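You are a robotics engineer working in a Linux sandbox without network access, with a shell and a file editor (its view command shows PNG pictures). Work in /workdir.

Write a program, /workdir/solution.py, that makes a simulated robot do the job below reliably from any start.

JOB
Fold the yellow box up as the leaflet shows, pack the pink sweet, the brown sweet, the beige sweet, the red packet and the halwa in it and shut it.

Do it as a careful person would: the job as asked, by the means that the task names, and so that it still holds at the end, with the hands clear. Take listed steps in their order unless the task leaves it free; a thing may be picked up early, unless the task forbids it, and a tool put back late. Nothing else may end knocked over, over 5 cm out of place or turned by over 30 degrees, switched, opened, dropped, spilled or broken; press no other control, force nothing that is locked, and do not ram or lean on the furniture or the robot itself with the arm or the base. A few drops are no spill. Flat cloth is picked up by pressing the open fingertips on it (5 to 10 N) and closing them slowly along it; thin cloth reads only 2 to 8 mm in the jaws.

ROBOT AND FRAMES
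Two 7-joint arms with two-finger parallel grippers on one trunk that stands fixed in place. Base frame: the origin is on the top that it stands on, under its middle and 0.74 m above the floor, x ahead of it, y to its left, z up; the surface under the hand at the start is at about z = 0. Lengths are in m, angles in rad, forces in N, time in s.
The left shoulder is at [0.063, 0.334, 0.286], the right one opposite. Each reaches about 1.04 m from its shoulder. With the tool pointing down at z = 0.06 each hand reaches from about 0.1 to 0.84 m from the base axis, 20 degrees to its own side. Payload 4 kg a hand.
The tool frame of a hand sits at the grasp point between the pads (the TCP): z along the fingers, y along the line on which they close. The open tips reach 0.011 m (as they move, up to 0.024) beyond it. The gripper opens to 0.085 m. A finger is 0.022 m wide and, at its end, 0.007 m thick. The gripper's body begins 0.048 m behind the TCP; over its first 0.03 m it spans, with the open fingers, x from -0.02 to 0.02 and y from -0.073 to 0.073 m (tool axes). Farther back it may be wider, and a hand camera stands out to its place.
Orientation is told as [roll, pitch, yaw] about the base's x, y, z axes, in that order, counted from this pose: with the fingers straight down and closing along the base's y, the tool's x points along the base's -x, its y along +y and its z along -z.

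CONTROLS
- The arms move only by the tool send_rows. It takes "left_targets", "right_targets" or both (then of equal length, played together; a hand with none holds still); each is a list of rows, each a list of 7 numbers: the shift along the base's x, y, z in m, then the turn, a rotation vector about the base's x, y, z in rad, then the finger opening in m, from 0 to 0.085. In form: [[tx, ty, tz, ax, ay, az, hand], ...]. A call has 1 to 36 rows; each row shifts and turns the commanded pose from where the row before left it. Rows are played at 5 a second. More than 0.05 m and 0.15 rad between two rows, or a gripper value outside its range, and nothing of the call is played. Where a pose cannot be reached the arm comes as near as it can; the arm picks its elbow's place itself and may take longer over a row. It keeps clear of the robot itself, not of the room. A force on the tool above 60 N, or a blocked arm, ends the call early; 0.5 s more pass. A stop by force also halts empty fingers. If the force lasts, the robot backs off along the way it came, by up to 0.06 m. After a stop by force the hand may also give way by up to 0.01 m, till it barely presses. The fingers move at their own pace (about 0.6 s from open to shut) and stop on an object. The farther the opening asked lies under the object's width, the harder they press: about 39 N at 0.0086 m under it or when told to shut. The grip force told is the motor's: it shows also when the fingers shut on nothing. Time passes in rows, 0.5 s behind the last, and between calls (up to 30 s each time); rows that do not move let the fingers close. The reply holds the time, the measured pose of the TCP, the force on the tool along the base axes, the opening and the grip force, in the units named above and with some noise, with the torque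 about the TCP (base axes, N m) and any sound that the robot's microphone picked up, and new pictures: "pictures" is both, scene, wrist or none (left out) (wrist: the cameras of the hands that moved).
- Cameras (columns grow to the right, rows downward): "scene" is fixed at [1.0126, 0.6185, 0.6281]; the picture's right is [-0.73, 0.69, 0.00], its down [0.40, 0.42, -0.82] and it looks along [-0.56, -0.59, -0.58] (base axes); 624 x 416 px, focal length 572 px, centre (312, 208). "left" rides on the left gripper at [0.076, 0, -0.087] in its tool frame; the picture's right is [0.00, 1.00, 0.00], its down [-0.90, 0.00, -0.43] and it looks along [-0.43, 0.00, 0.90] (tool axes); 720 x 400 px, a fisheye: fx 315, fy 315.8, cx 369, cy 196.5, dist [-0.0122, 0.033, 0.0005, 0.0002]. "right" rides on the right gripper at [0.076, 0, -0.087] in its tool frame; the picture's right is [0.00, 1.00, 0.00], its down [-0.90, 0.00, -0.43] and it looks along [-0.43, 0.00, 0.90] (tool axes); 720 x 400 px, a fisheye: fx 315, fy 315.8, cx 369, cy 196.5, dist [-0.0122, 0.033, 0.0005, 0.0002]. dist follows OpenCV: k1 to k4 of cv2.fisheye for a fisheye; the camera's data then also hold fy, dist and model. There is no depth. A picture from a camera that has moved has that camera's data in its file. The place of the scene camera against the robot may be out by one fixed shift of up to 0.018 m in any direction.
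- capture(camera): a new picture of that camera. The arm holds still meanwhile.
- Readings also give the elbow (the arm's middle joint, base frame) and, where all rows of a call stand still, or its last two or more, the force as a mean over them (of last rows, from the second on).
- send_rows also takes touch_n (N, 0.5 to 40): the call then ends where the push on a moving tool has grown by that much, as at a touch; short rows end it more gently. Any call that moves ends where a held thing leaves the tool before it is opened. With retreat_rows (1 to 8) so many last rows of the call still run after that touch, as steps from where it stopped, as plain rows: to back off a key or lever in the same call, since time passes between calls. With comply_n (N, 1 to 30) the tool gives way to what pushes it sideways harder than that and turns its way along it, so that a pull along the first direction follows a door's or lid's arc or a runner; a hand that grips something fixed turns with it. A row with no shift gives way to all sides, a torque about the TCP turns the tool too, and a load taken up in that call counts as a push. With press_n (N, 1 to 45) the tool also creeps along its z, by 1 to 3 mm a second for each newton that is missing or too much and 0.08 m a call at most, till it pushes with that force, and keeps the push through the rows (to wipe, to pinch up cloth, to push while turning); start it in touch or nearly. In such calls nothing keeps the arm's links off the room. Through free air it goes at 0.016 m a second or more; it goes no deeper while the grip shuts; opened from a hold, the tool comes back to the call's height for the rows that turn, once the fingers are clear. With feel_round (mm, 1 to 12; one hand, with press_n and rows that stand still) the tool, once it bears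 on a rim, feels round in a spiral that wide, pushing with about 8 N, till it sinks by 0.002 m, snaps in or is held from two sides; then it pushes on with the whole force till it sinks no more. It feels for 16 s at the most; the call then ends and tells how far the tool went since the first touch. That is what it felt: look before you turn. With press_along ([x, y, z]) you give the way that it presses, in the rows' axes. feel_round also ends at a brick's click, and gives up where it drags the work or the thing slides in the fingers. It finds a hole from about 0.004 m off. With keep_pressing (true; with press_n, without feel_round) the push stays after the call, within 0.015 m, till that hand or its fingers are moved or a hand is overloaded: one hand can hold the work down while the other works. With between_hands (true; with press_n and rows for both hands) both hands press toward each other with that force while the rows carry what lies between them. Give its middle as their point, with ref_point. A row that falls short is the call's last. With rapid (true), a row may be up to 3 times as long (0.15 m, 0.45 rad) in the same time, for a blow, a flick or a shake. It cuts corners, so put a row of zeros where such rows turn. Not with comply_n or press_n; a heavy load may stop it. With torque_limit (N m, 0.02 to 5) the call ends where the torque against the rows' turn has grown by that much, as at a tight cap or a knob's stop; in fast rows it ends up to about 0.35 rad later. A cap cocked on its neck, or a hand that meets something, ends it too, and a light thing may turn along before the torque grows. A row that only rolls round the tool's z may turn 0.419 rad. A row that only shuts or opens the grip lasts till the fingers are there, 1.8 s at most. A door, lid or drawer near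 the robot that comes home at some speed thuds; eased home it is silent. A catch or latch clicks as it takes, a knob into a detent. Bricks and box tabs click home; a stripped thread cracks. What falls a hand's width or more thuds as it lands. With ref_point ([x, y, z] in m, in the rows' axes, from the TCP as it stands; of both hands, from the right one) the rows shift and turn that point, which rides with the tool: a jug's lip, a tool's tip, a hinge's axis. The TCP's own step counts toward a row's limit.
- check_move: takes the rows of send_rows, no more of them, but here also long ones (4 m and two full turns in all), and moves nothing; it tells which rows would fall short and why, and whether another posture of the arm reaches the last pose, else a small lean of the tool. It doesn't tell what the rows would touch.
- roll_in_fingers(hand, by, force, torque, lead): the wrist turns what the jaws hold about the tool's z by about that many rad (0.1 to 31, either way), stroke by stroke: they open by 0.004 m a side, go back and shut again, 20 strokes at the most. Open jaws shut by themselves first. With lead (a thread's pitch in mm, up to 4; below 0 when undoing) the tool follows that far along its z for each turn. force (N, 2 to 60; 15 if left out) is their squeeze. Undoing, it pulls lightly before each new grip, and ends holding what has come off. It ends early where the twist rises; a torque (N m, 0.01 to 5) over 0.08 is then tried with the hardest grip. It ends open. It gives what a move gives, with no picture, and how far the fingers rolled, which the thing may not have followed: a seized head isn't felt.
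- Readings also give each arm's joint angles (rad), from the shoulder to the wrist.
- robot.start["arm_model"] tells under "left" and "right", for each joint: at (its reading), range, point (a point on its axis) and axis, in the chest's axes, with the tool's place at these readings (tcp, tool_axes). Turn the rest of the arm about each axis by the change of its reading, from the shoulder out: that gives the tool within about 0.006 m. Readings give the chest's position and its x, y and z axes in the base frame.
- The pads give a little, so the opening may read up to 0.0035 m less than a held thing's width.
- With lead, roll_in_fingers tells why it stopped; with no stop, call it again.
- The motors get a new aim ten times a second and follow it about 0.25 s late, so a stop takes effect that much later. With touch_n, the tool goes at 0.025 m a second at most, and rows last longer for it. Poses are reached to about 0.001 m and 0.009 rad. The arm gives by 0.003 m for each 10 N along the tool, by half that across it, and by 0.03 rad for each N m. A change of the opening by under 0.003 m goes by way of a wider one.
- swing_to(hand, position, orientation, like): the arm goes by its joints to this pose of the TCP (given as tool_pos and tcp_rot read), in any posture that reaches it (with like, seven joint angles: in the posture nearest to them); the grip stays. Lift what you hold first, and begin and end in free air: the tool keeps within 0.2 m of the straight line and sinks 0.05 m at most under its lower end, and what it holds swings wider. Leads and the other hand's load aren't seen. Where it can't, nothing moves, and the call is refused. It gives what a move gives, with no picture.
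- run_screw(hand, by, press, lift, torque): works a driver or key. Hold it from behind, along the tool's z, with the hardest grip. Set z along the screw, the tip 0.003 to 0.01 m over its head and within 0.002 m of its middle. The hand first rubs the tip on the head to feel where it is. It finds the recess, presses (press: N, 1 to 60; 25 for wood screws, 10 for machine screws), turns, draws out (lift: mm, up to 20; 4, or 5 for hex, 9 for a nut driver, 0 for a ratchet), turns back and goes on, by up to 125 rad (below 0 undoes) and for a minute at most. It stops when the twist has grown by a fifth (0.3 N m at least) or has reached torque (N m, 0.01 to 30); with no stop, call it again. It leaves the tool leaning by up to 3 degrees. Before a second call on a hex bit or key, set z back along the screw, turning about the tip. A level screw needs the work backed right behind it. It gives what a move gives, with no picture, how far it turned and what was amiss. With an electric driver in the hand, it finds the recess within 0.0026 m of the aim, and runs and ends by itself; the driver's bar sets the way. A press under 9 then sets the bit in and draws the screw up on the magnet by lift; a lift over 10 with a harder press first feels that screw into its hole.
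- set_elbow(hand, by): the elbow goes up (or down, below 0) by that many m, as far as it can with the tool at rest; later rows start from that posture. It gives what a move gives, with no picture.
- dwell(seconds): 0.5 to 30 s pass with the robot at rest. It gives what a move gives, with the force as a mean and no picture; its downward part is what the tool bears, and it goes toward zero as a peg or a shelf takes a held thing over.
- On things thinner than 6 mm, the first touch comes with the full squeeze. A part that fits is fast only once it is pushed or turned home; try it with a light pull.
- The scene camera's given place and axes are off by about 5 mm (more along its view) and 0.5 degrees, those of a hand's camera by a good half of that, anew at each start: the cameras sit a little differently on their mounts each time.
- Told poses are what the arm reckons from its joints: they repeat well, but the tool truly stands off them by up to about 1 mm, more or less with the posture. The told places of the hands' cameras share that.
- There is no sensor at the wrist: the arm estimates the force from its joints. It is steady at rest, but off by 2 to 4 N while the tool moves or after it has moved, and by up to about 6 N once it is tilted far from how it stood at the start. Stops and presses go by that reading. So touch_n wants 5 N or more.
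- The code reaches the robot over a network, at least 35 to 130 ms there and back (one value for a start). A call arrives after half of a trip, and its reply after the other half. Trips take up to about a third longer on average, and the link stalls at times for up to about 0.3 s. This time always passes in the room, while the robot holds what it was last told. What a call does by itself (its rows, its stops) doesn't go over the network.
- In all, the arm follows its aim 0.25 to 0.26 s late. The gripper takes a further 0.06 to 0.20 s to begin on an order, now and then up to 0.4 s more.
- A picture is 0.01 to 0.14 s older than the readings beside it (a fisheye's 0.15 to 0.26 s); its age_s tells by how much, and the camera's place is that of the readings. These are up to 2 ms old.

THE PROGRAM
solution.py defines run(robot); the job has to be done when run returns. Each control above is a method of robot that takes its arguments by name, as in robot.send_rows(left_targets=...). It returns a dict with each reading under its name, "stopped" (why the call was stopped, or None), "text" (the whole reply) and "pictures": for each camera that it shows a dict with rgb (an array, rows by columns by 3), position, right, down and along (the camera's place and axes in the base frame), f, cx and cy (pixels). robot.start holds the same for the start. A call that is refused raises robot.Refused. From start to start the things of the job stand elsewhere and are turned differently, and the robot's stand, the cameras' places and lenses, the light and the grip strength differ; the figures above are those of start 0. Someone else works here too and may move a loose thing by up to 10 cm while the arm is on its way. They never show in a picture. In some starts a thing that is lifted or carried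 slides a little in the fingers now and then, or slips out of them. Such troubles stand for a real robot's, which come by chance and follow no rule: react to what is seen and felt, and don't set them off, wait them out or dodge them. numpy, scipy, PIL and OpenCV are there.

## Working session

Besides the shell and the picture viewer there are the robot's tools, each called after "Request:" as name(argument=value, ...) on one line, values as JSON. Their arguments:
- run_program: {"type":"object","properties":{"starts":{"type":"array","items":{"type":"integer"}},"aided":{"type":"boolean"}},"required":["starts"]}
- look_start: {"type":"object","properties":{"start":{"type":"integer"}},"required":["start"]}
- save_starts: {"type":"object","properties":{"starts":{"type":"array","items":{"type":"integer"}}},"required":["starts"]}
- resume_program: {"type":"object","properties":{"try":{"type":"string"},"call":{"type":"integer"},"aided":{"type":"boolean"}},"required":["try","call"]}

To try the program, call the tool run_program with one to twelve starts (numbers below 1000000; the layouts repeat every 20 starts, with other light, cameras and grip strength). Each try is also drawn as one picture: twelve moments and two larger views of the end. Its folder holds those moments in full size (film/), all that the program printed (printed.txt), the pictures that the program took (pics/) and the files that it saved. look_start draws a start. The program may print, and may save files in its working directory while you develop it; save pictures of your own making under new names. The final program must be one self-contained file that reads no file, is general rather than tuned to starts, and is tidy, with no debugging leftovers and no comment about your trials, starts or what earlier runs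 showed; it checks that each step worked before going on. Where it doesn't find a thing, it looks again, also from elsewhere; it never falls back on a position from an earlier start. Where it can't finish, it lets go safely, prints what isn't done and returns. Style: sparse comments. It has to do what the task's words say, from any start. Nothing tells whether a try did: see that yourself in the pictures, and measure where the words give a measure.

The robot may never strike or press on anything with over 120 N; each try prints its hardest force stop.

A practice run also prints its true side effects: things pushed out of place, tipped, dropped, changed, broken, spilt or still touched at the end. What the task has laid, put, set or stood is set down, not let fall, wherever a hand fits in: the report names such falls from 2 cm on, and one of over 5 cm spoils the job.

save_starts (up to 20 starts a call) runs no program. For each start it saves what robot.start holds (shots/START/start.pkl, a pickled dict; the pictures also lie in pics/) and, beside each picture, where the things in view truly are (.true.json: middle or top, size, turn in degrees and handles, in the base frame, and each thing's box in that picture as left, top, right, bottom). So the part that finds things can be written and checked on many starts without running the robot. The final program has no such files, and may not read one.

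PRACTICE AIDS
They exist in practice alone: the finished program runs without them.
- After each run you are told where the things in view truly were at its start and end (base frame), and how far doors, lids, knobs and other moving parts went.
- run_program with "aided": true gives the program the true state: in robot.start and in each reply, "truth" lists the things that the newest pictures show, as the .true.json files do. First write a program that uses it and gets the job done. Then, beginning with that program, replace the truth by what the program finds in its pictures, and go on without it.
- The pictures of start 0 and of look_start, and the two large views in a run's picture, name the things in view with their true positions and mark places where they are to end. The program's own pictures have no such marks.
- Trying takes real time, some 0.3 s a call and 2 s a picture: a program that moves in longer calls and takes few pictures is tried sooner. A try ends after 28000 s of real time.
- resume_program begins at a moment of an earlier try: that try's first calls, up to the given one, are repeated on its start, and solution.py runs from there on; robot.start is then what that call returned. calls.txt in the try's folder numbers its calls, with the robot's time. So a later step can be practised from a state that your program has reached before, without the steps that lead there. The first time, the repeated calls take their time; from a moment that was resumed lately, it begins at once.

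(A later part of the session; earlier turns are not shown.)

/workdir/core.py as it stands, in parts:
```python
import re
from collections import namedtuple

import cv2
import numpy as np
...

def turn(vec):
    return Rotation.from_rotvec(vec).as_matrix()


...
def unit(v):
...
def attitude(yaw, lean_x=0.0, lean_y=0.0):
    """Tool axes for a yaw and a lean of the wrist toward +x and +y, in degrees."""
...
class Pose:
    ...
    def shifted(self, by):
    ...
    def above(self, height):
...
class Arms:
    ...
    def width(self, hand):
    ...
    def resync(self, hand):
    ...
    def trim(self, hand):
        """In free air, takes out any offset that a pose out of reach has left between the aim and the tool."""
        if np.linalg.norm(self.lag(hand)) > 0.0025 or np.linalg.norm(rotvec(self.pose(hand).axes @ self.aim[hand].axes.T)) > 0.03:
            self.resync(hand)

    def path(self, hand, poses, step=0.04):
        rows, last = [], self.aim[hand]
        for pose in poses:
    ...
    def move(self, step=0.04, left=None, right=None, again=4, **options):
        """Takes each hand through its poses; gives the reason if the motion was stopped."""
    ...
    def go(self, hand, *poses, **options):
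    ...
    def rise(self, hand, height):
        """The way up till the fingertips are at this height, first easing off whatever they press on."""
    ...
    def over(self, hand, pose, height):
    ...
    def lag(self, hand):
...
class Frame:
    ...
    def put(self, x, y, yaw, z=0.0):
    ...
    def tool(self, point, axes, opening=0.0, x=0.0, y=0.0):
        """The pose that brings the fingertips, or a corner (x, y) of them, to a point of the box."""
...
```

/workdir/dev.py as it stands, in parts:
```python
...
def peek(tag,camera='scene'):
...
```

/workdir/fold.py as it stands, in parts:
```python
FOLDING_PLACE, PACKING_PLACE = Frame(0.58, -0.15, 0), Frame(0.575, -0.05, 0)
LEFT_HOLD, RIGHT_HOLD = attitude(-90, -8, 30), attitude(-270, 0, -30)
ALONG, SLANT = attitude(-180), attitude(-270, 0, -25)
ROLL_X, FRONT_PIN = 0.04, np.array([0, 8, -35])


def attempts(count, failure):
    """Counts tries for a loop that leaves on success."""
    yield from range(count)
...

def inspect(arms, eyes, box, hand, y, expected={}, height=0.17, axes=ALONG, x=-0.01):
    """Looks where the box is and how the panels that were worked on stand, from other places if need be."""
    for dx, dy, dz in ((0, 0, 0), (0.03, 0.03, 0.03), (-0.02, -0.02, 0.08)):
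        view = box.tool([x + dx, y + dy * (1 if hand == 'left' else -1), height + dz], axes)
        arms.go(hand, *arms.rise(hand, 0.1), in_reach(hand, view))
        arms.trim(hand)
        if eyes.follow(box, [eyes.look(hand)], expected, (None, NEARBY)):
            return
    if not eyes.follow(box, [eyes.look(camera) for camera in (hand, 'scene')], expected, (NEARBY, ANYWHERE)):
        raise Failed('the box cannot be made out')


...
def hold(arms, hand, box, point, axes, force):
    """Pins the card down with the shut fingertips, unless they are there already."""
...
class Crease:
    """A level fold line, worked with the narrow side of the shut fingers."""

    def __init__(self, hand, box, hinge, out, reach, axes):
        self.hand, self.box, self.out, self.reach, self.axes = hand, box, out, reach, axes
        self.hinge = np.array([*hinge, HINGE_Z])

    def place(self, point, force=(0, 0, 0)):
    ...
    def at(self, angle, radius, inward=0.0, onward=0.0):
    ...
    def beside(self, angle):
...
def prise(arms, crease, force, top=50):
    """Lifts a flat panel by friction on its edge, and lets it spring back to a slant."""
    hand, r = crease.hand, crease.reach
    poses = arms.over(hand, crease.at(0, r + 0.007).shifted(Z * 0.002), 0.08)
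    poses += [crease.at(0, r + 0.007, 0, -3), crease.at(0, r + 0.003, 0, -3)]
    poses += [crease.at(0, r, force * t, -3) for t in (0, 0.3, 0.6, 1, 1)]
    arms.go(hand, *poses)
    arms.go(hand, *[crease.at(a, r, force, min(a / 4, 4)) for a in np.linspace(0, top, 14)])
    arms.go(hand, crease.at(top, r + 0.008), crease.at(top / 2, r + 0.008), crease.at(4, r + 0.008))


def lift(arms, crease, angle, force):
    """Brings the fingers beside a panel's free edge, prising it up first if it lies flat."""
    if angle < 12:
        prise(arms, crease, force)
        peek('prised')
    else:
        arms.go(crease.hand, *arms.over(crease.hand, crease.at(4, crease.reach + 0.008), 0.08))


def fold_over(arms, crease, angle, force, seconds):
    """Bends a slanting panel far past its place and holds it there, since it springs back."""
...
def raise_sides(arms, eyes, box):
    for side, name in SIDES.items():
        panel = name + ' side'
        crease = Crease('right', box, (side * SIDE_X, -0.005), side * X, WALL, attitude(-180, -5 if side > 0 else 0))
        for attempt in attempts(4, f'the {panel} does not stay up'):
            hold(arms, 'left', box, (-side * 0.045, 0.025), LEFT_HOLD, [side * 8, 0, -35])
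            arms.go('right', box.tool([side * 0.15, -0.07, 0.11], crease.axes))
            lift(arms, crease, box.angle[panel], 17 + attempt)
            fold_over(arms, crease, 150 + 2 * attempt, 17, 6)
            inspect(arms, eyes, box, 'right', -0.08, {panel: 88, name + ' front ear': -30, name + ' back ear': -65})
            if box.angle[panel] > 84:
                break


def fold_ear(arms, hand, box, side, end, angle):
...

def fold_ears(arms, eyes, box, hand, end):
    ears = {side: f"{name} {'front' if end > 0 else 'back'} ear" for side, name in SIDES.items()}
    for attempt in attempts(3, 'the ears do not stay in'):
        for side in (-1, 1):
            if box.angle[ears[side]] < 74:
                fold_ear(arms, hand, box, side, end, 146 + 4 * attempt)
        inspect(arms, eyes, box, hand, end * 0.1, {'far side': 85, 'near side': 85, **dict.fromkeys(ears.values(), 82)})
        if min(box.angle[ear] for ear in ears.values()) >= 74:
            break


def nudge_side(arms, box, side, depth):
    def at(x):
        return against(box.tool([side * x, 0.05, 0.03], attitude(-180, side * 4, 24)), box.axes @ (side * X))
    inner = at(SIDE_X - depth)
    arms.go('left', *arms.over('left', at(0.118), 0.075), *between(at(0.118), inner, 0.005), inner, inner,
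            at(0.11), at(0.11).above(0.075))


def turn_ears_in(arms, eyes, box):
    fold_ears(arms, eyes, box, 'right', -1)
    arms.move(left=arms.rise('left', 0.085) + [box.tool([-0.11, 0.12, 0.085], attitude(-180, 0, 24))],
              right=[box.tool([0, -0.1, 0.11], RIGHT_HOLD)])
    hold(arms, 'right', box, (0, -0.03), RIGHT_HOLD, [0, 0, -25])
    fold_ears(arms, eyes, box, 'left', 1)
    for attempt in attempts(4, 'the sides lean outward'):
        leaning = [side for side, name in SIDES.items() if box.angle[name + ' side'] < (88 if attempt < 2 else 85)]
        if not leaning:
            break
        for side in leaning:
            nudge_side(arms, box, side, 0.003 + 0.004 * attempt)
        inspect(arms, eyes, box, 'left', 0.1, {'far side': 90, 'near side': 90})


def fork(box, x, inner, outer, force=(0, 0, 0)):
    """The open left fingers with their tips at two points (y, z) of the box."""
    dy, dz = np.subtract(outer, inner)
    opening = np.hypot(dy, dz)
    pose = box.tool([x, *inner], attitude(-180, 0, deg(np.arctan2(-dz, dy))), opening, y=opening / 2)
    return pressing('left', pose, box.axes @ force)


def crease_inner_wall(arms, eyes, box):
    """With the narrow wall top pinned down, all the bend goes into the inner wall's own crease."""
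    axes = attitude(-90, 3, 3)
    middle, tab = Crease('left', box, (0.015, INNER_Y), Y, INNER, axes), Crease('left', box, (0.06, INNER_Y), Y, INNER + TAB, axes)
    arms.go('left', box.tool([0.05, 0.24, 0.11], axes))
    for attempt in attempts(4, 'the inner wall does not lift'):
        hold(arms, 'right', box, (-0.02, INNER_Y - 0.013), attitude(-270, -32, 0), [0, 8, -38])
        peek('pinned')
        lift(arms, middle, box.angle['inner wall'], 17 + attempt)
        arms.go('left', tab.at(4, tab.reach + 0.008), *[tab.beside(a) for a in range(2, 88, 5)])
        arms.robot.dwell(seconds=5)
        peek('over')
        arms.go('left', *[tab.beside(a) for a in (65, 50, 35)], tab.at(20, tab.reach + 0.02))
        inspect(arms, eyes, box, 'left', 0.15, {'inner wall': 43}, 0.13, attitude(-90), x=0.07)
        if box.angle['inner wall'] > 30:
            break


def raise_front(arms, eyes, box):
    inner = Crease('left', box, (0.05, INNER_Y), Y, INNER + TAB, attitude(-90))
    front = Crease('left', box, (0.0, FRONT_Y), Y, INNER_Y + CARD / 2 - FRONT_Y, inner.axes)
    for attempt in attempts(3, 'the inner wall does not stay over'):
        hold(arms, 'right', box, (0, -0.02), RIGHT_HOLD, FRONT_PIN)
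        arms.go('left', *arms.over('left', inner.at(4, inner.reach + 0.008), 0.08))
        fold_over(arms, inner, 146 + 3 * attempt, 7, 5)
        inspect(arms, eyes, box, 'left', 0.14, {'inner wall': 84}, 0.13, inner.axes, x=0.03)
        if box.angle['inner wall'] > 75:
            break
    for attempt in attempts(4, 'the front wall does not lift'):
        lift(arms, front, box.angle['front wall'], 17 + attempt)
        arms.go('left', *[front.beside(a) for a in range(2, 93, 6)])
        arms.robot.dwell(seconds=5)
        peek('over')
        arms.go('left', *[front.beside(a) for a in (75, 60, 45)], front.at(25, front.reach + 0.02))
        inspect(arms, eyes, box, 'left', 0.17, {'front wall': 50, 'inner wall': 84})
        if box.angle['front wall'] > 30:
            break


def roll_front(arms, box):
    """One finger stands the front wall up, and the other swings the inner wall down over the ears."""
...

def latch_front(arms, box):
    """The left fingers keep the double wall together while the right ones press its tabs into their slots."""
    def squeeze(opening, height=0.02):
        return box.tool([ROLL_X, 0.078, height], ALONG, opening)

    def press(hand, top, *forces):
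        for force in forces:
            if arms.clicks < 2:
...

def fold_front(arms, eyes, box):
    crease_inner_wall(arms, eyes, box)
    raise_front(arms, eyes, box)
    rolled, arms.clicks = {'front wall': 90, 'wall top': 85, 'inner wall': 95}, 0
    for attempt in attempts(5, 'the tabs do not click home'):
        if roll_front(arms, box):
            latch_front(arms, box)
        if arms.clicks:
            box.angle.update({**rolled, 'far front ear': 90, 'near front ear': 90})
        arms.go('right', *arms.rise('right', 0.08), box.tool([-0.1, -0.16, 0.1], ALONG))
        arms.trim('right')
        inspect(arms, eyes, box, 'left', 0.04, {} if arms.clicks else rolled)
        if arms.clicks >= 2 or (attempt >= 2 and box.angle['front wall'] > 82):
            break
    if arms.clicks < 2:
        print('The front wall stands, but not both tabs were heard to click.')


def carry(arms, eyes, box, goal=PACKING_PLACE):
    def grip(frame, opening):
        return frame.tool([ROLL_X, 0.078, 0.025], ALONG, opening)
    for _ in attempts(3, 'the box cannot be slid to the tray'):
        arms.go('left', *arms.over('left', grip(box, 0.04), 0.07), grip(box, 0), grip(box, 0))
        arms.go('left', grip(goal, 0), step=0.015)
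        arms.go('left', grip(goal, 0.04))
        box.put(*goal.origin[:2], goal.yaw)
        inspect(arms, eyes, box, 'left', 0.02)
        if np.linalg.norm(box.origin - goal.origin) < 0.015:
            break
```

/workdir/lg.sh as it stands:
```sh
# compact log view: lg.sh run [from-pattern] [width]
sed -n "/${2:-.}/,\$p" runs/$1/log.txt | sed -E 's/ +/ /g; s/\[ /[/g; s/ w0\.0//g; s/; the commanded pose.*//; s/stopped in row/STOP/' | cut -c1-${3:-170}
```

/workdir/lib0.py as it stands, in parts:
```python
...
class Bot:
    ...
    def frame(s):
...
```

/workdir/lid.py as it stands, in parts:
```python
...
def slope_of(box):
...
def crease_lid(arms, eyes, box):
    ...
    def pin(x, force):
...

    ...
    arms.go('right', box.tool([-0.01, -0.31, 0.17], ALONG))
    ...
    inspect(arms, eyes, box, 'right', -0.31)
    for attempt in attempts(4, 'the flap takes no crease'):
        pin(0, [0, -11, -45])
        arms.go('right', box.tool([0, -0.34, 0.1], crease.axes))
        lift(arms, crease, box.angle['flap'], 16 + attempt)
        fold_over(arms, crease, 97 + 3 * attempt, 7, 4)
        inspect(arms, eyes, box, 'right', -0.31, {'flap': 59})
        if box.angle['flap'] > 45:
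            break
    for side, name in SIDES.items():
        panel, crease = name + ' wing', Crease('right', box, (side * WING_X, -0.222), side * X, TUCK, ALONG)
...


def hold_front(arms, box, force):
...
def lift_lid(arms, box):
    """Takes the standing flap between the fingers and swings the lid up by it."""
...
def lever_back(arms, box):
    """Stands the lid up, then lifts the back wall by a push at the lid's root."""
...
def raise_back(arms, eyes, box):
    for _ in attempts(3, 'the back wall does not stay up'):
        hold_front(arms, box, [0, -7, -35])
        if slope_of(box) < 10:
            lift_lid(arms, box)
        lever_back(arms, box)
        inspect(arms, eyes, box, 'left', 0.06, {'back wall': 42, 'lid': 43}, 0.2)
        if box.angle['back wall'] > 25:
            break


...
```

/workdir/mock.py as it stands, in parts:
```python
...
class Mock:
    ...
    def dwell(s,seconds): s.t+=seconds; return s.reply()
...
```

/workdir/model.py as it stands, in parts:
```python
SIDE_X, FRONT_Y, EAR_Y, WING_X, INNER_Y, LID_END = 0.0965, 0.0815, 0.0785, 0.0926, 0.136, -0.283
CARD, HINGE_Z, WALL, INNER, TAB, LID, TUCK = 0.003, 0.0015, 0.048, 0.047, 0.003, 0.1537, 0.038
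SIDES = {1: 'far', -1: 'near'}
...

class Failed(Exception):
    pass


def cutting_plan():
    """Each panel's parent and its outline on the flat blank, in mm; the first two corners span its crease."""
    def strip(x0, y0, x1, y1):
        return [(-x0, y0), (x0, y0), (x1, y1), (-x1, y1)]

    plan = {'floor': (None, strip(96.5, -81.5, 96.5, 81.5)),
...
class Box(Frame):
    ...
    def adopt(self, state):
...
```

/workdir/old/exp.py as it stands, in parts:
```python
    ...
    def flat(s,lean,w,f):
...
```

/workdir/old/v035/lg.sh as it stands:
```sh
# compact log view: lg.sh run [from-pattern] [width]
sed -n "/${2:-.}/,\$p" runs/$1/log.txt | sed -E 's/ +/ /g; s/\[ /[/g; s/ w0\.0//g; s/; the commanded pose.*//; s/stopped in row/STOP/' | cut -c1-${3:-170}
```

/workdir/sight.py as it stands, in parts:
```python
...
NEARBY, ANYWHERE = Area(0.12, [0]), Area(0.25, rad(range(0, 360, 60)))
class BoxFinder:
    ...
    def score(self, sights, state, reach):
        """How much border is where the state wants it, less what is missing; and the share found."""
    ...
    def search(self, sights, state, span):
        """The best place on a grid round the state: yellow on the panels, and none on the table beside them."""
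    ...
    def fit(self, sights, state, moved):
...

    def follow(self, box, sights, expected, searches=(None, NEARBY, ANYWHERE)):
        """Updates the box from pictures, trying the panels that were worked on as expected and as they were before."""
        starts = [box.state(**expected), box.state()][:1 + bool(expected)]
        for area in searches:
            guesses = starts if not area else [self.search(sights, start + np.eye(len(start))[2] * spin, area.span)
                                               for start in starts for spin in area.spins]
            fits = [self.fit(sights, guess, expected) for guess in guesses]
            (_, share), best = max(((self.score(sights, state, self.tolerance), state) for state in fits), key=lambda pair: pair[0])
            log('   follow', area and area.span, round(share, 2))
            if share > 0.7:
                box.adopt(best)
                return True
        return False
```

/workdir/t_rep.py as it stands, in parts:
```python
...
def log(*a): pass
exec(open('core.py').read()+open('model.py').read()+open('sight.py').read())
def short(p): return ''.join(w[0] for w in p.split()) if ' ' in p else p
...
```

```bash
cd /workdir && sh lg.sh 040_start43 'LOOK2[4-9]' 170 | grep -v "follow None" | sed -n '1,140p' | grep -n -E "LOOK|spot|put_in|grasp|grip|shift|let_go" | head -90
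```

```text
1:# LOOK25 (577 -44 0) err (3.0 1.9 -0.4) 
2:# spot pink sweet span 0.025 0.76/0.56 at 631 -74 64 err -1.1 2.4 -2 true (629 -75 73 y-91 t0)
3: shift 3.0
4: 469.9 put_in l[53 -30 73] e2 F[0 0 -1] w40.0 
5: 473.1 put_in l[53 -30 13] e2 F[1 -1 2] w40.0 
6: 474.8 let_go l[54 -30 102] e2 F[1 0 0] w45.6 
8:# spot pink sweet span 0.12 0.88/0.76 at 630 -74 4 err -1.6 0.4 0 true (630 -76 13 y-91 t0)
10:# spot brown sweet span 0.12 0.94/0.77 at 432 348 4 err -0.0 -0.0 -1 true (432 348 14 y154 t0)
12:# spot brown sweet span 0.04 0.93/0.78 at 433 348 4 err -0.9 -0.4 -1 true (432 348 14 y154 t0)
13: 483.4 grasp l[-144 392 35] e1 F[1 0 1] w61.7 
14: 485.0 grasp l[-144 392 14] e1 F[1 1 1] w61.7 
15: 486.1 grasp l[-144 392 14] e2 F[0 2 -1] w40.3 
16: grip brown sweet 0.0403 6.8
17: 490.3 put_in l[1 -30 73] e1 F[0 0 -1] w40.0 
18:# LOOK30 (577 -44 0) err (2.9 -0.6 -0.6) 
19:# spot brown sweet span 0.025 0.85/0.67 at 578 -69 64 err -6.5 1.3 0 true (577 -75 67 y-91 t1)
20: shift 8.0
21: 491.3 put_in l[0 -38 73] e1 F[2 0 0] w40.0 
22: 494.7 put_in l[0 -39 18] e7 F[0 2 1] w40.0 r[-2 -186 26] e3 F[2 0 0] STOP 13 (left hand): the force on the tool changed by as much as was asked
23: 496.3 let_go l[-1 -38 100] e1 F[1 -1 -2] w45.6 
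25:# spot brown sweet span 0.12 0.95/0.74 at 577 -83 4 err -0.1 0.4 0 true (577 -83 13 y-91 t0)
27:# spot brown sweet span 0.04 0.93/0.72 at 577 -81 4 err -2.1 0.4 0 true (577 -83 13 y-91 t0)
28: 500.1 grasp l[0 -37 34] e1 F[0 0 -1] w47.7 
29: 501.9 grasp l[0 -37 20] e7 F[1 0 0] w47.7 r[-2 -186 26] e2 F[2 1 -1] STOP 5 (left hand): the force on the tool changed by as much as was asked
30: 504.1 let_go l[-1 -37 100] e1 F[1 -1 0] w47.7 
32:# spot brown sweet span 0.12 0.95/0.74 at 577 -83 4 err -0.1 0.4 0 true (577 -83 13 y-91 t0)
34:# spot brown sweet span 0.04 0.93/0.72 at 578 -84 4 err 0.9 1.4 -2 true (577 -83 13 y-91 t0)
35: 507.9 grasp l[1 -40 35] e1 F[0 0 0] w47.7 
36: 509.7 grasp l[2 -40 19] e6 F[1 0 0] w47.7 r[-2 -186 26] e2 F[2 0 -2] STOP 5 (left hand): the force on the tool changed by as much as was asked
37: 511.7 let_go l[1 -40 101] e1 F[1 -1 0] w47.7 
39:# spot brown sweet span 0.12 0.95/0.74 at 577 -83 4 err -0.1 0.4 0 true (577 -83 13 y-91 t0)
41:# spot brown sweet span 0.04 0.93/0.72 at 577 -83 4 err -0.1 0.4 0 true (577 -83 13 y-91 t0)
42: 514.7 grasp l[0 -25 35] e1 F[1 1 0] w47.7 
43: 516.3 grasp l[0 -25 13] e1 F[0 -1 0] w47.7 
44: 517.9 grasp l[0 -25 13] e1 F[1 1 0] w40.0 
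45: grip brown sweet 0.04 4.8
46: 519.2 put_in l[-2 -17 73] e2 F[0 0 -1] w40.0 
47:# LOOK38 (577 -44 0) err (1.1 0.2 -0.5) lid=52/44
48:# spot brown sweet span 0.025 0.89/0.68 at 576 -75 64 err -0.5 1.4 -1 true (575 -75 74 y-90 t0)
49: shift 2.0
50: 520.3 put_in l[-1 -17 73] e2 F[0 0 0] w40.0 
51: 523.4 put_in l[-1 -17 12] e2 F[0 1 2] w40.0 
52: 525.0 let_go l[-2 -17 101] e2 F[1 0 -1] w45.6 
54:# spot brown sweet span 0.12 0.95/0.74 at 577 -76 4 err 0.0 1.4 -1 true (576 -76 13 y-90 t0)
56:# spot beige sweet span 0.12 0.85/0.54 at 348 390 4 err -0.9 -0.4 1 true (347 390 13 y154 t0)
58:# spot beige sweet span 0.04 0.93/0.65 at 348 390 4 err -0.9 -0.4 1 true (347 390 13 y154 t0)
59: 532.9 grasp l[-230 434 34] e1 F[0 1 2] w61.1 
60: 534.5 grasp l[-230 434 12] e1 F[2 1 2] w61.1 
61: 535.6 grasp l[-230 434 13] e1 F[1 1 -1] w40.0 
62: grip beige sweet 0.04 3.5
63: 540.1 put_in l[-56 -30 72] e1 F[0 2 0] w40.0 
64:# LOOK43 (577 -44 0) err (1.7 -3.1 -0.5) 
65:# spot beige sweet span 0.025 0.77/0.68 at 522 -73 64 err 0.1 1.4 0 true (521 -73 73 y-91 t0)
66: shift 3.0
67: 541.2 put_in l[-56 -30 73] e2 F[1 1 0] w40.0 
68: 544.3 put_in l[-55 -29 12] e2 F[1 -1 2] w40.0 
69: 546.6 let_go l[-56 -29 100] e1 F[1 0 1] w45.6 
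71:# spot beige sweet span 0.12 0.85/0.75 at 522 -71 4 err -1.4 1.4 0 true (521 -72 12 y-91 t0)
73:# spot red packet span 0.25 0.52/0.53 at 422 423 4 NOTEXT err -5.2 19.7 17 true (426 443 14 y154 t0)
75:# spot red packet span 0.25 0.95/0.71 at 427 445 4 err -0.0 -2.2 -1 true (426 443 14 y154 t0)
77:# spot red packet span 0.12 0.91/0.69 at 428 445 4 err -0.9 -2.7 -1 true (426 443 14 y154 t0)
79:# spot red packet span 0.04 0.76/0.66 at 428 446 4 NOTEXT err -0.5 -3.6 -1 true (426 443 14 y154 t0)
80:# spot red packet span 0.008 0.76/0.66 at 428 446 4 NOTEXT err -0.5 -3.6 -1 true (426 443 14 y154 t0)
81: 559.2 grasp l[-150 491 35] e2 F[1 -1 1] w84.9 
82: 560.7 grasp l[-149 491 13] e1 F[0 -1 1] w84.9 
83: 562.5 grasp l[-150 491 14] e1 F[1 1 -1] w66.0 
84: grip red packet 0.066 4.4
85: 567.0 put_in l[37 40 73] e2 F[1 1 -1] w66.0 
86:# LOOK50 (577 -44 0) err (1.3 -0.4 0.1) lid=52/44
87:# spot red packet span 0.025 0.77/0.74 at 615 -7 64 err -1.9 -1.2 -1 true (613 -8 74 y-180 t0)
88: shift 0.0
89: 568.1 put_in l[37 40 73] e2 F[0 1 -1] w66.0 
90: 571.2 put_in l[37 40 12] e2 F[1 1 0] w66.0 
91: 572.8 let_go l[37 40 102] e3 F[2 -1 0] w72.8 
93:# spot red packet span 0.12 0.93/0.77 at 614 -8 4 err -0.9 0.2 -1 true (613 -8 13 y-180 t0)
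95:# spot halwa span 0.12 0.80/-0.05 at 516 398 4 err -0.9 -0.4 1 true (516 399 15 y64 t0)
97:# spot halwa span 0.04 0.81/-0.11 at 517 399 4 err 0.4 -0.9 1 true (516 399 15 y64 t0)
98: 579.3 grasp l[-61 444 35] e2 F[-1 1 0] w72.8 
99: 580.8 grasp l[-61 443 14] e2 F[0 1 2] w72.8 
100: 582.0 grasp l[-60 444 14] e1 F[0 0 -1] w51.5 
101: grip halwa 0.0515 6.7
102: 585.7 put_in l[-40 40 74] e2 F[-1 1 -1] w51.5 
103:# LOOK55 (577 -44 0) err (0.1 -2.5 -0.5) lid=52/44
104:# spot halwa span 0.025 0.65/0.00 at 538 -6 64 err -1.5 -0.1 -2 true (537 -5 75 y125 t0)
105: shift 0.0
106: 586.8 put_in l[-40 40 74] e2 F[-1 0 -1] w51.5 
107: 590.0 put_in l[-40 41 13] e2 F[1 0 0] w51.5 
108: 591.7 let_go l[-41 40 103] e3 F[1 0 0] w56.7 
110:# spot halwa span 0.12 0.77/0.12 at 538 -4 4 err -0.9 -1.7 -3 true (536 -4 14 y126 t0)
112:# LOOK58 (577 -44 0) err (1.2 -2.0 -0.4) lid=52/44
```

```bash
cd /workdir && for r in runs/03[3-9]_* runs/040_*; do grep -a "stopped in row" $r/log.txt 2>/dev/null | sed -E 's/^ *[0-9.]+ ([a-z_]+) .*stopped in row [0-9]+ \((left|right) hand\): (.{0,48}).*/\1 \3/' | sed "s|^|${r:5} |"; done | awk '{$1="";print}' | sort | uniq -c | sort -rn | head -30
```

```text
     18  roll_front the held thing left the tool; the commanded pose
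      6  shut the held thing left the tool; the commanded pose
      6  grasp the force on the tool changed by as much as was
      5  put_in the force on the tool changed by as much as was
      3  travel the held thing left the tool; the commanded pose
      3  put_in the held thing left the tool; the commanded pose
      1  prise the force on the tool passed its limit at 62 N (
      1  prise the force on the tool passed its limit at 60 N (
      1  prise the arm was blocked; the commanded pose is now t
```

```bash
cd /workdir && python3 - <<'EOF'
import re
def sub(fn, old, new, count=1):
    s=open(fn).read()
    assert s.count(old)>=1, (fn, old[:60])
    assert count!=1 or s.count(old)==1, (fn, 'dup', old[:60])
    open(fn,'w').write(s.replace(old,new))

sub('core.py','from collections import namedtuple\n','from collections import namedtuple\nfrom contextlib import suppress\n')
sub('core.py','''def turn(vec):''','''class Failed(Exception):
    pass


class Snagged(Exception):
    """A hand ran into something; the stroke is given up so that the robot can look before it goes on."""


def turn(vec):''')
sub('model.py','''class Failed(Exception):
    pass


''','')
sub('core.py','''                self.resync(hand)
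            # Card''','''                self.resync(hand)
            if re.search('passed its limit|was blocked', text):
                raise Snagged
            # Card''')

sub('fold.py','''def inspect(''','''def until(done, count, failure):
    for attempt in range(count):
        if done():
            return
        yield attempt
    if not done():
        raise Failed(failure)


def until_bent(box, panel, angle):
    return until(lambda: box.angle[panel] > angle, 4, f'the {panel} does not stay folded')


def inspect(''')
sub('fold.py','''    def __init__(self, hand, box, hinge, out, reach, axes):
        self.hand, self.box, self.out, self.reach, self.axes = hand, box, out, reach, axes
        self.hinge = np.array([*hinge, HINGE_Z])
''','''    def __init__(self, hand, box, hinge, out, reach, axes, room=0.007):
        self.hand, self.box, self.out, self.reach, self.axes = hand, box, out, reach, axes
        self.hinge, self.clear = np.array([*hinge, HINGE_Z]), reach + room
''')
sub('fold.py','''    poses = arms.over(hand, crease.at(0, r + 0.007).shifted(Z * 0.002), 0.08)
    poses += [crease.at(0, r + 0.007, 0, -3), crease.at(0, r + 0.003, 0, -3)]
''','''    poses = arms.over(hand, crease.at(0, crease.clear).shifted(Z * 0.002), 0.08)
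    poses += [crease.at(0, r + 0.007), crease.at(0, r + 0.007, 0, -3), crease.at(0, r + 0.003, 0, -3)]
''')
sub('fold.py','''    arms.go(hand, crease.at(top, r + 0.008), crease.at(top / 2, r + 0.008), crease.at(4, r + 0.008))
''','''    arms.go(hand, crease.at(top, r + 0.008), crease.at(4, crease.clear).above(0.7 * r), crease.at(4, crease.clear))
''')
sub('fold.py','''arms.over(crease.hand, crease.at(4, crease.reach + 0.008), 0.08))''','''arms.over(crease.hand, crease.at(4, crease.clear), 0.08))''')
sub('fold.py','''        for attempt in attempts(4, f'the {panel} does not stay up'):
            hold(arms, 'left', box, (-side * 0.045, 0.025), LEFT_HOLD, [side * 8, 0, -35])
            arms.go('right', box.tool([side * 0.15, -0.07, 0.11], crease.axes))
            lift(arms, crease, box.angle[panel], 17 + attempt)
            fold_over(arms, crease, 150 + 2 * attempt, 17, 6)
            inspect(arms, eyes, box, 'right', -0.08, {panel: 88, name + ' front ear': -30, name + ' back ear': -65})
            if box.angle[panel] > 84:
                break
''','''        for attempt in until_bent(box, panel, 84):
            with suppress(Snagged):
                hold(arms, 'left', box, (-side * 0.045, 0.025), LEFT_HOLD, [side * 8, 0, -35])
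                arms.go('right', box.tool([side * 0.15, -0.07, 0.11], crease.axes))
                lift(arms, crease, box.angle[panel], 17 + attempt)
                fold_over(arms, crease, 150 + 2 * attempt, 17, 6)
            inspect(arms, eyes, box, 'right', -0.08, {panel: 88, name + ' front ear': -30, name + ' back ear': -65})
''')
s=open('fold.py').read()
a=s.index('def fold_ears('); b=s.index('def nudge_side(')
s=s[:a]+'''def fold_ears(arms, eyes, box, hand, end, pin):
    ears = {side: f"{name} {'front' if end > 0 else 'back'} ear" for side, name in SIDES.items()}
    for attempt in until(lambda: min(map(box.angle.get, ears.values())) >= 74, 4, 'the ears do not stay in'):
        with suppress(Snagged):
            pin()
            for side in (-1, 1):
                if box.angle[ears[side]] < 74:
                    fold_ear(arms, hand, box, side, end, 146 + 3 * attempt)
        inspect(arms, eyes, box, hand, end * 0.1, {'far side': 85, 'near side': 85, **dict.fromkeys(ears.values(), 82)})


'''+s[b:]
a=s.index('def turn_ears_in('); b=s.index('def fork(')
s=s[:a]+'''def turn_ears_in(arms, eyes, box):
    def pin_right():
        hold(arms, 'right', box, (0, -0.03), RIGHT_HOLD, [0, 0, -25])

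    fold_ears(arms, eyes, box, 'right', -1, lambda: hold(arms, 'left', box, (0.045, 0.025), LEFT_HOLD, [-8, 0, -35]))
    arms.move(left=arms.rise('left', 0.085) + [box.tool([-0.11, 0.12, 0.085], attitude(-180, 0, 24))],
              right=arms.rise('right', 0.1) + [box.tool([0, -0.1, 0.11], RIGHT_HOLD)])
    fold_ears(arms, eyes, box, 'left', 1, pin_right)
    for attempt in attempts(4, 'the sides lean outward'):
        leaning = [side for side, name in SIDES.items() if box.angle[name + ' side'] < (88 if attempt < 2 else 85)]
        if not leaning:
            break
        pin_right()
        for side in leaning:
            nudge_side(arms, box, side, 0.003 + 0.004 * attempt)
        inspect(arms, eyes, box, 'left', 0.1, {'far side': 90, 'near side': 90})


'''+s[b:]
a=s.index('def crease_inner_wall('); b=s.index('def latch_front(')
s=s[:a]+'''def crease_inner_wall(arms, eyes, box):
    """With the narrow wall top pinned down, all the bend goes into the inner wall's own crease."""
    axes = attitude(-90, 3, 3)
    middle, tab = Crease('left', box, (0.015, INNER_Y), Y, INNER, axes), Crease('left', box, (0.06, INNER_Y), Y, INNER + TAB, axes)
    for attempt in until_bent(box, 'inner wall', 30):
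        with suppress(Snagged):
            arms.go('left', box.tool([0.05, 0.24, 0.11], axes))
            hold(arms, 'right', box, (-0.02, INNER_Y - 0.013), attitude(-270, -32, 0), [0, 8, -38])
            peek('pinned')
            lift(arms, middle, box.angle['inner wall'], 17 + attempt)
            arms.go('left', tab.at(4, tab.clear), *[tab.beside(a) for a in range(2, 88, 5)])
            arms.robot.dwell(seconds=5)
            peek('over')
            arms.go('left', *[tab.beside(a) for a in (65, 50, 35)], tab.at(20, tab.reach + 0.02))
        inspect(arms, eyes, box, 'left', 0.15, {'inner wall': 43}, 0.13, attitude(-90), x=0.07)
    tab = Crease('left', box, (0.05, INNER_Y), Y, INNER + TAB, attitude(-90))
    for attempt in until_bent(box, 'inner wall', 75):
        with suppress(Snagged):
            hold_floor(arms, box)
            lift(arms, tab, box.angle['inner wall'], 17)
            fold_over(arms, tab, 146 + 3 * attempt, 7, 5)
        inspect(arms, eyes, box, 'left', 0.14, {'inner wall': 84}, 0.13, tab.axes, x=0.03)


def hold_floor(arms, box):
    hold(arms, 'right', box, (0, -0.02), RIGHT_HOLD, FRONT_PIN)


def raise_front(arms, eyes, box):
    front = Crease('left', box, (0.0, FRONT_Y), Y, INNER_Y + CARD / 2 - FRONT_Y, attitude(-90), room=0.018)
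    for attempt in until_bent(box, 'front wall', 30):
        if box.angle['front wall'] < 12:
            crease_inner_wall(arms, eyes, box)
        with suppress(Snagged):
            hold_floor(arms, box)
            lift(arms, front, box.angle['front wall'], 17 + attempt)
            arms.go('left', *[front.beside(a) for a in range(2, 93, 6)])
            arms.robot.dwell(seconds=5)
            peek('over')
            arms.go('left', *[front.beside(a) for a in (75, 60, 45)], front.at(25, front.reach + 0.02))
        inspect(arms, eyes, box, 'left', 0.17, {'front wall': 50, 'inner wall': 84})


def roll_front(arms, box):
    """One finger stands the front wall up, and the other swings the inner wall down over the ears."""
    def straddle(inner, outer, push=0):
        return fork(box, ROLL_X, np.array(inner) / 1000, np.array(outer) / 1000, -push * Y)

    def follows(inner, outer, push, widest):
        stop = arms.go('left', straddle(inner, outer, push), step=0.004, again=0)
        peek('rolled')
        return stop or (np.linalg.norm(arms.lag('left')) < 0.02 and arms.width('left') < widest / 1000)

    hold_floor(arms, box)
    arms.go('right', arms.aim['right'], press_n=36, press_along=unit(box.axes @ FRONT_PIN).tolist(), keep_pressing=True)
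    with suppress(Snagged):
        arms.go('left', straddle((95, 115), (150, 63)), straddle((67, 67), (122, 15)))
        if all(follows(*stage) for stage in ROLL):
            return True
    arms.go('left', *[straddle((22, 45), (95, 28))] * 2, straddle((60, 90), (135, 55)), straddle((95, 125), (165, 85)), step=0.012)
    return False


'''+s[b:]
a=s.index('def fold_front(')
s=s[:a]+'''def fold_front(arms, eyes, box):
    rolled = {'front wall': 90, 'wall top': 85, 'inner wall': 95}
    for attempt in attempts(6, 'the tabs do not click home'):
        if arms.clicks >= 2 or (attempt > 2 and box.angle['front wall'] > 82):
            break
        raise_front(arms, eyes, box)
        if roll_front(arms, box):
            latch_front(arms, box)
        if arms.clicks:
            box.angle.update({**rolled, 'far front ear': 90, 'near front ear': 90})
        arms.go('right', *arms.rise('right', 0.08), box.tool([-0.1, -0.16, 0.1], ALONG))
        arms.trim('right')
        inspect(arms, eyes, box, 'left', 0.04, {} if arms.clicks else rolled)
    if arms.clicks < 2:
        print('The front wall stands, but not both tabs were heard to click.')


def carry(arms, eyes, box, goal=PACKING_PLACE):
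    def grip(frame, opening):
        return frame.tool([ROLL_X, 0.078, 0.025], ALONG, opening)

    for _ in until(lambda: np.linalg.norm(box.origin - goal.origin) < 0.015, 3, 'the box cannot be slid to the tray'):
        arms.go('left', *arms.over('left', grip(box, 0.04), 0.07), grip(box, 0), grip(box, 0))
        arms.go('left', grip(goal, 0), step=0.015)
        arms.go('left', grip(goal, 0.04))
        box.put(*goal.origin[:2], goal.yaw)
        inspect(arms, eyes, box, 'left', 0.02)
'''
s=s.replace('''ROLL_X, FRONT_PIN = 0.04, np.array([0, 8, -35])
''','''ROLL_X, FRONT_PIN = 0.04, np.array([0, 8, -35])
# The inner and the outer fingertip (y, z in mm), the push, and the widest opening at which the card has followed.
ROLL = [((29, 79), (84, 27), 7, 90), ((41, 58), (84, 26), 7, 70), ((43, 45), (84, 24), 7, 60),
        ((49, 34), (84, 22), 6, 47), ((58, 25), (84, 20), 4, 39), ((66, 20), (84, 19), 2, 35)]
''')
open('fold.py','w').write(s)

sub('lid.py','''    for attempt in attempts(4, 'the flap takes no crease'):
        pin(0, [0, -11, -45])
        arms.go('right', box.tool([0, -0.34, 0.1], crease.axes))
        lift(arms, crease, box.angle['flap'], 16 + attempt)
        fold_over(arms, crease, 97 + 3 * attempt, 7, 4)
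        inspect(arms, eyes, box, 'right', -0.31, {'flap': 59})
        if box.angle['flap'] > 45:
            break
''','''    for attempt in until_bent(box, 'flap', 45):
        with suppress(Snagged):
            pin(0, [0, -11, -45])
            arms.go('right', box.tool([0, -0.34, 0.1], crease.axes))
            lift(arms, crease, box.angle['flap'], 16 + attempt)
            fold_over(arms, crease, 97 + 3 * attempt, 7, 4)
        inspect(arms, eyes, box, 'right', -0.31, {'flap': 59})
''')
sub('lid.py','''        for attempt in attempts(4, f'the {panel} does not stay up'):
            pin(-side * 0.045, [side * 11, 0, -45])
            arms.go('right', box.tool([side * 0.15, -0.28, 0.09], ALONG))
            lift(arms, crease, box.angle[panel], 15 + attempt)
            fold_over(arms, crease, 157 + 5 * attempt, 12, 6)
            inspect(arms, eyes, box, 'right', -0.29, {panel: 96})
            if box.angle[panel] > 91:
                break
''','''        for attempt in until_bent(box, panel, 91):
            with suppress(Snagged):
                pin(-side * 0.045, [side * 11, 0, -45])
                arms.go('right', box.tool([side * 0.15, -0.28, 0.09], ALONG))
                lift(arms, crease, box.angle[panel], 15 + attempt)
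                fold_over(arms, crease, 157 + 5 * attempt, 12, 6)
            inspect(arms, eyes, box, 'right', -0.29, {panel: 96})
''')
sub('lid.py','''    for _ in attempts(3, 'the back wall does not stay up'):
        hold_front(arms, box, [0, -7, -35])
        if slope_of(box) < 10:
            lift_lid(arms, box)
        lever_back(arms, box)
        inspect(arms, eyes, box, 'left', 0.06, {'back wall': 42, 'lid': 43}, 0.2)
        if box.angle['back wall'] > 25:
            break
''','''    for _ in until_bent(box, 'back wall', 25):
        with suppress(Snagged):
            hold_front(arms, box, [0, -7, -35])
            if slope_of(box) < 10:
                lift_lid(arms, box)
            lever_back(arms, box)
        inspect(arms, eyes, box, 'left', 0.06, {'back wall': 42, 'lid': 43}, 0.2)
''')

s=open('sight.py').read()
a=s.index('    def follow(')
s=s[:a]+'''    def follow(self, box, sights, expected, searches=(None, NEARBY, ANYWHERE)):
        """Updates the box from pictures, trying the panels that were worked on as expected, as they were, and flat."""
        def best(guesses):
            states = [self.fit(sights, guess, expected) for guess in guesses]
            fits.extend((*self.score(sights, state, self.tolerance), state) for state in states)
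            return max(fits, key=lambda entry: entry[0])[1:]

        fits, starts = [], [box.state(**expected), box.state()][:1 + bool(expected)]
        for area in searches:
            share, state = best(starts if not area else [self.search(sights, start + np.eye(len(start))[2] * spin, area.span)
                                                         for start in starts for spin in area.spins])
            if expected and share < 0.88:
                share, state = best(np.r_[state[:3], start[3:]] for start in (*starts, box.state(**dict.fromkeys(expected, 0))))
            log('   follow', area and area.span, round(share, 2))
            if share > (0.7 if area else 0.85):
                box.adopt(state)
                return True
        return False
'''
open('sight.py','w').write(s)
EOF
python3 t_rep.py runs/040_start47/obs012.pkl runs/040_start40/obs013.pkl runs/040_start40/obs012.pkl runs/040_start40/obs014.pkl; ls runs/040_start43/obs*.pkl | tail -3; for s in 43 44 45 49; do sh lg.sh 040_start$s | grep LOOK | tail -2; done
```

```text
runs/040_start47/obs012.pkl True [76.93  0.93] [-0.1 -1.4  0.5] fw=1/0 wt=0/8 iw=79/75
runs/040_start40/obs013.pkl True [68.5   0.94] [-0.6 -1.9  0.4] fw=6/-0 iw=18/26
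runs/040_start40/obs012.pkl True [78.44  0.95] [-2.  -2.8 -0.4] fw=3/-0 wt=0/5 iw=68/85
runs/040_start40/obs014.pkl True [63.98  0.9 ] [-1.  -1.3  0.5] fw=106/0 wt=-0/3 iw=86/26
runs/040_start43/obs059.pkl
runs/040_start43/obs060.pkl
runs/040_start43/obs061.pkl
# LOOK60 (577 -44 0) err (-1.3 0.8 -0.5) bw=91/90 lid=66/66 nbe=83/90
# LOOK61 (577 -44 0) err (-1.4 0.3 -0.3) bw=88/88 lid=107/94 flap=58/86 nbe=83/89
# LOOK62 (580 -41 0) err (-1.1 -0.7 0.7) bw=88/88 lid=67/68 nbe=83/89
# LOOK63 (579 -38 0) err (-0.2 0.8 0.1) bw=87/87 lid=105/93 flap=59/87 nbe=83/90
# LOOK50 (581 -42 0) err (-0.5 1.7 0.5) bw=86/86 lid=70/71
# LOOK51 (581 -41 0) err (-0.4 0.3 0.5) bw=87/87 lid=108/93 flap=59/86
# LOOK53 (578 -48 0) err (-0.3 0.5 0.5) bw=90/90 lid=66/66
# LOOK54 (579 -46 0) err (-0.2 0.3 0.6) bw=87/88 lid=106/94 flap=59/86
```

```bash
cd /workdir && python3 - <<'EOF'
s=open('sight.py').read()
s=s.replace("if expected and share < 0.88:","if expected:")
open('sight.py','w').write(s)
EOF
time python3 t_rep.py runs/040_start47/obs012.pkl runs/040_start40/obs014.pkl runs/040_start43/obs061.pkl
```

```text
runs/040_start47/obs012.pkl True [76.93  0.93] [-0.1 -1.4  0.5] fw=1/0 wt=0/8 iw=79/75
runs/040_start40/obs014.pkl True [100.46   0.96] [-0.6 -1.2  0.4] fw=6/0 wt=-1/3 iw=4/26
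runs/040_start43/obs061.pkl True [54.49  0.99] [-1.4  0.3 -0.3] wt=85/79 iw=95/100 bw=88/88 lid=107/94 flap=58/86 fbe=85/89 nbe=83/89
real	0m4.798s
user	0m5.137s
sys	0m0.044s
```

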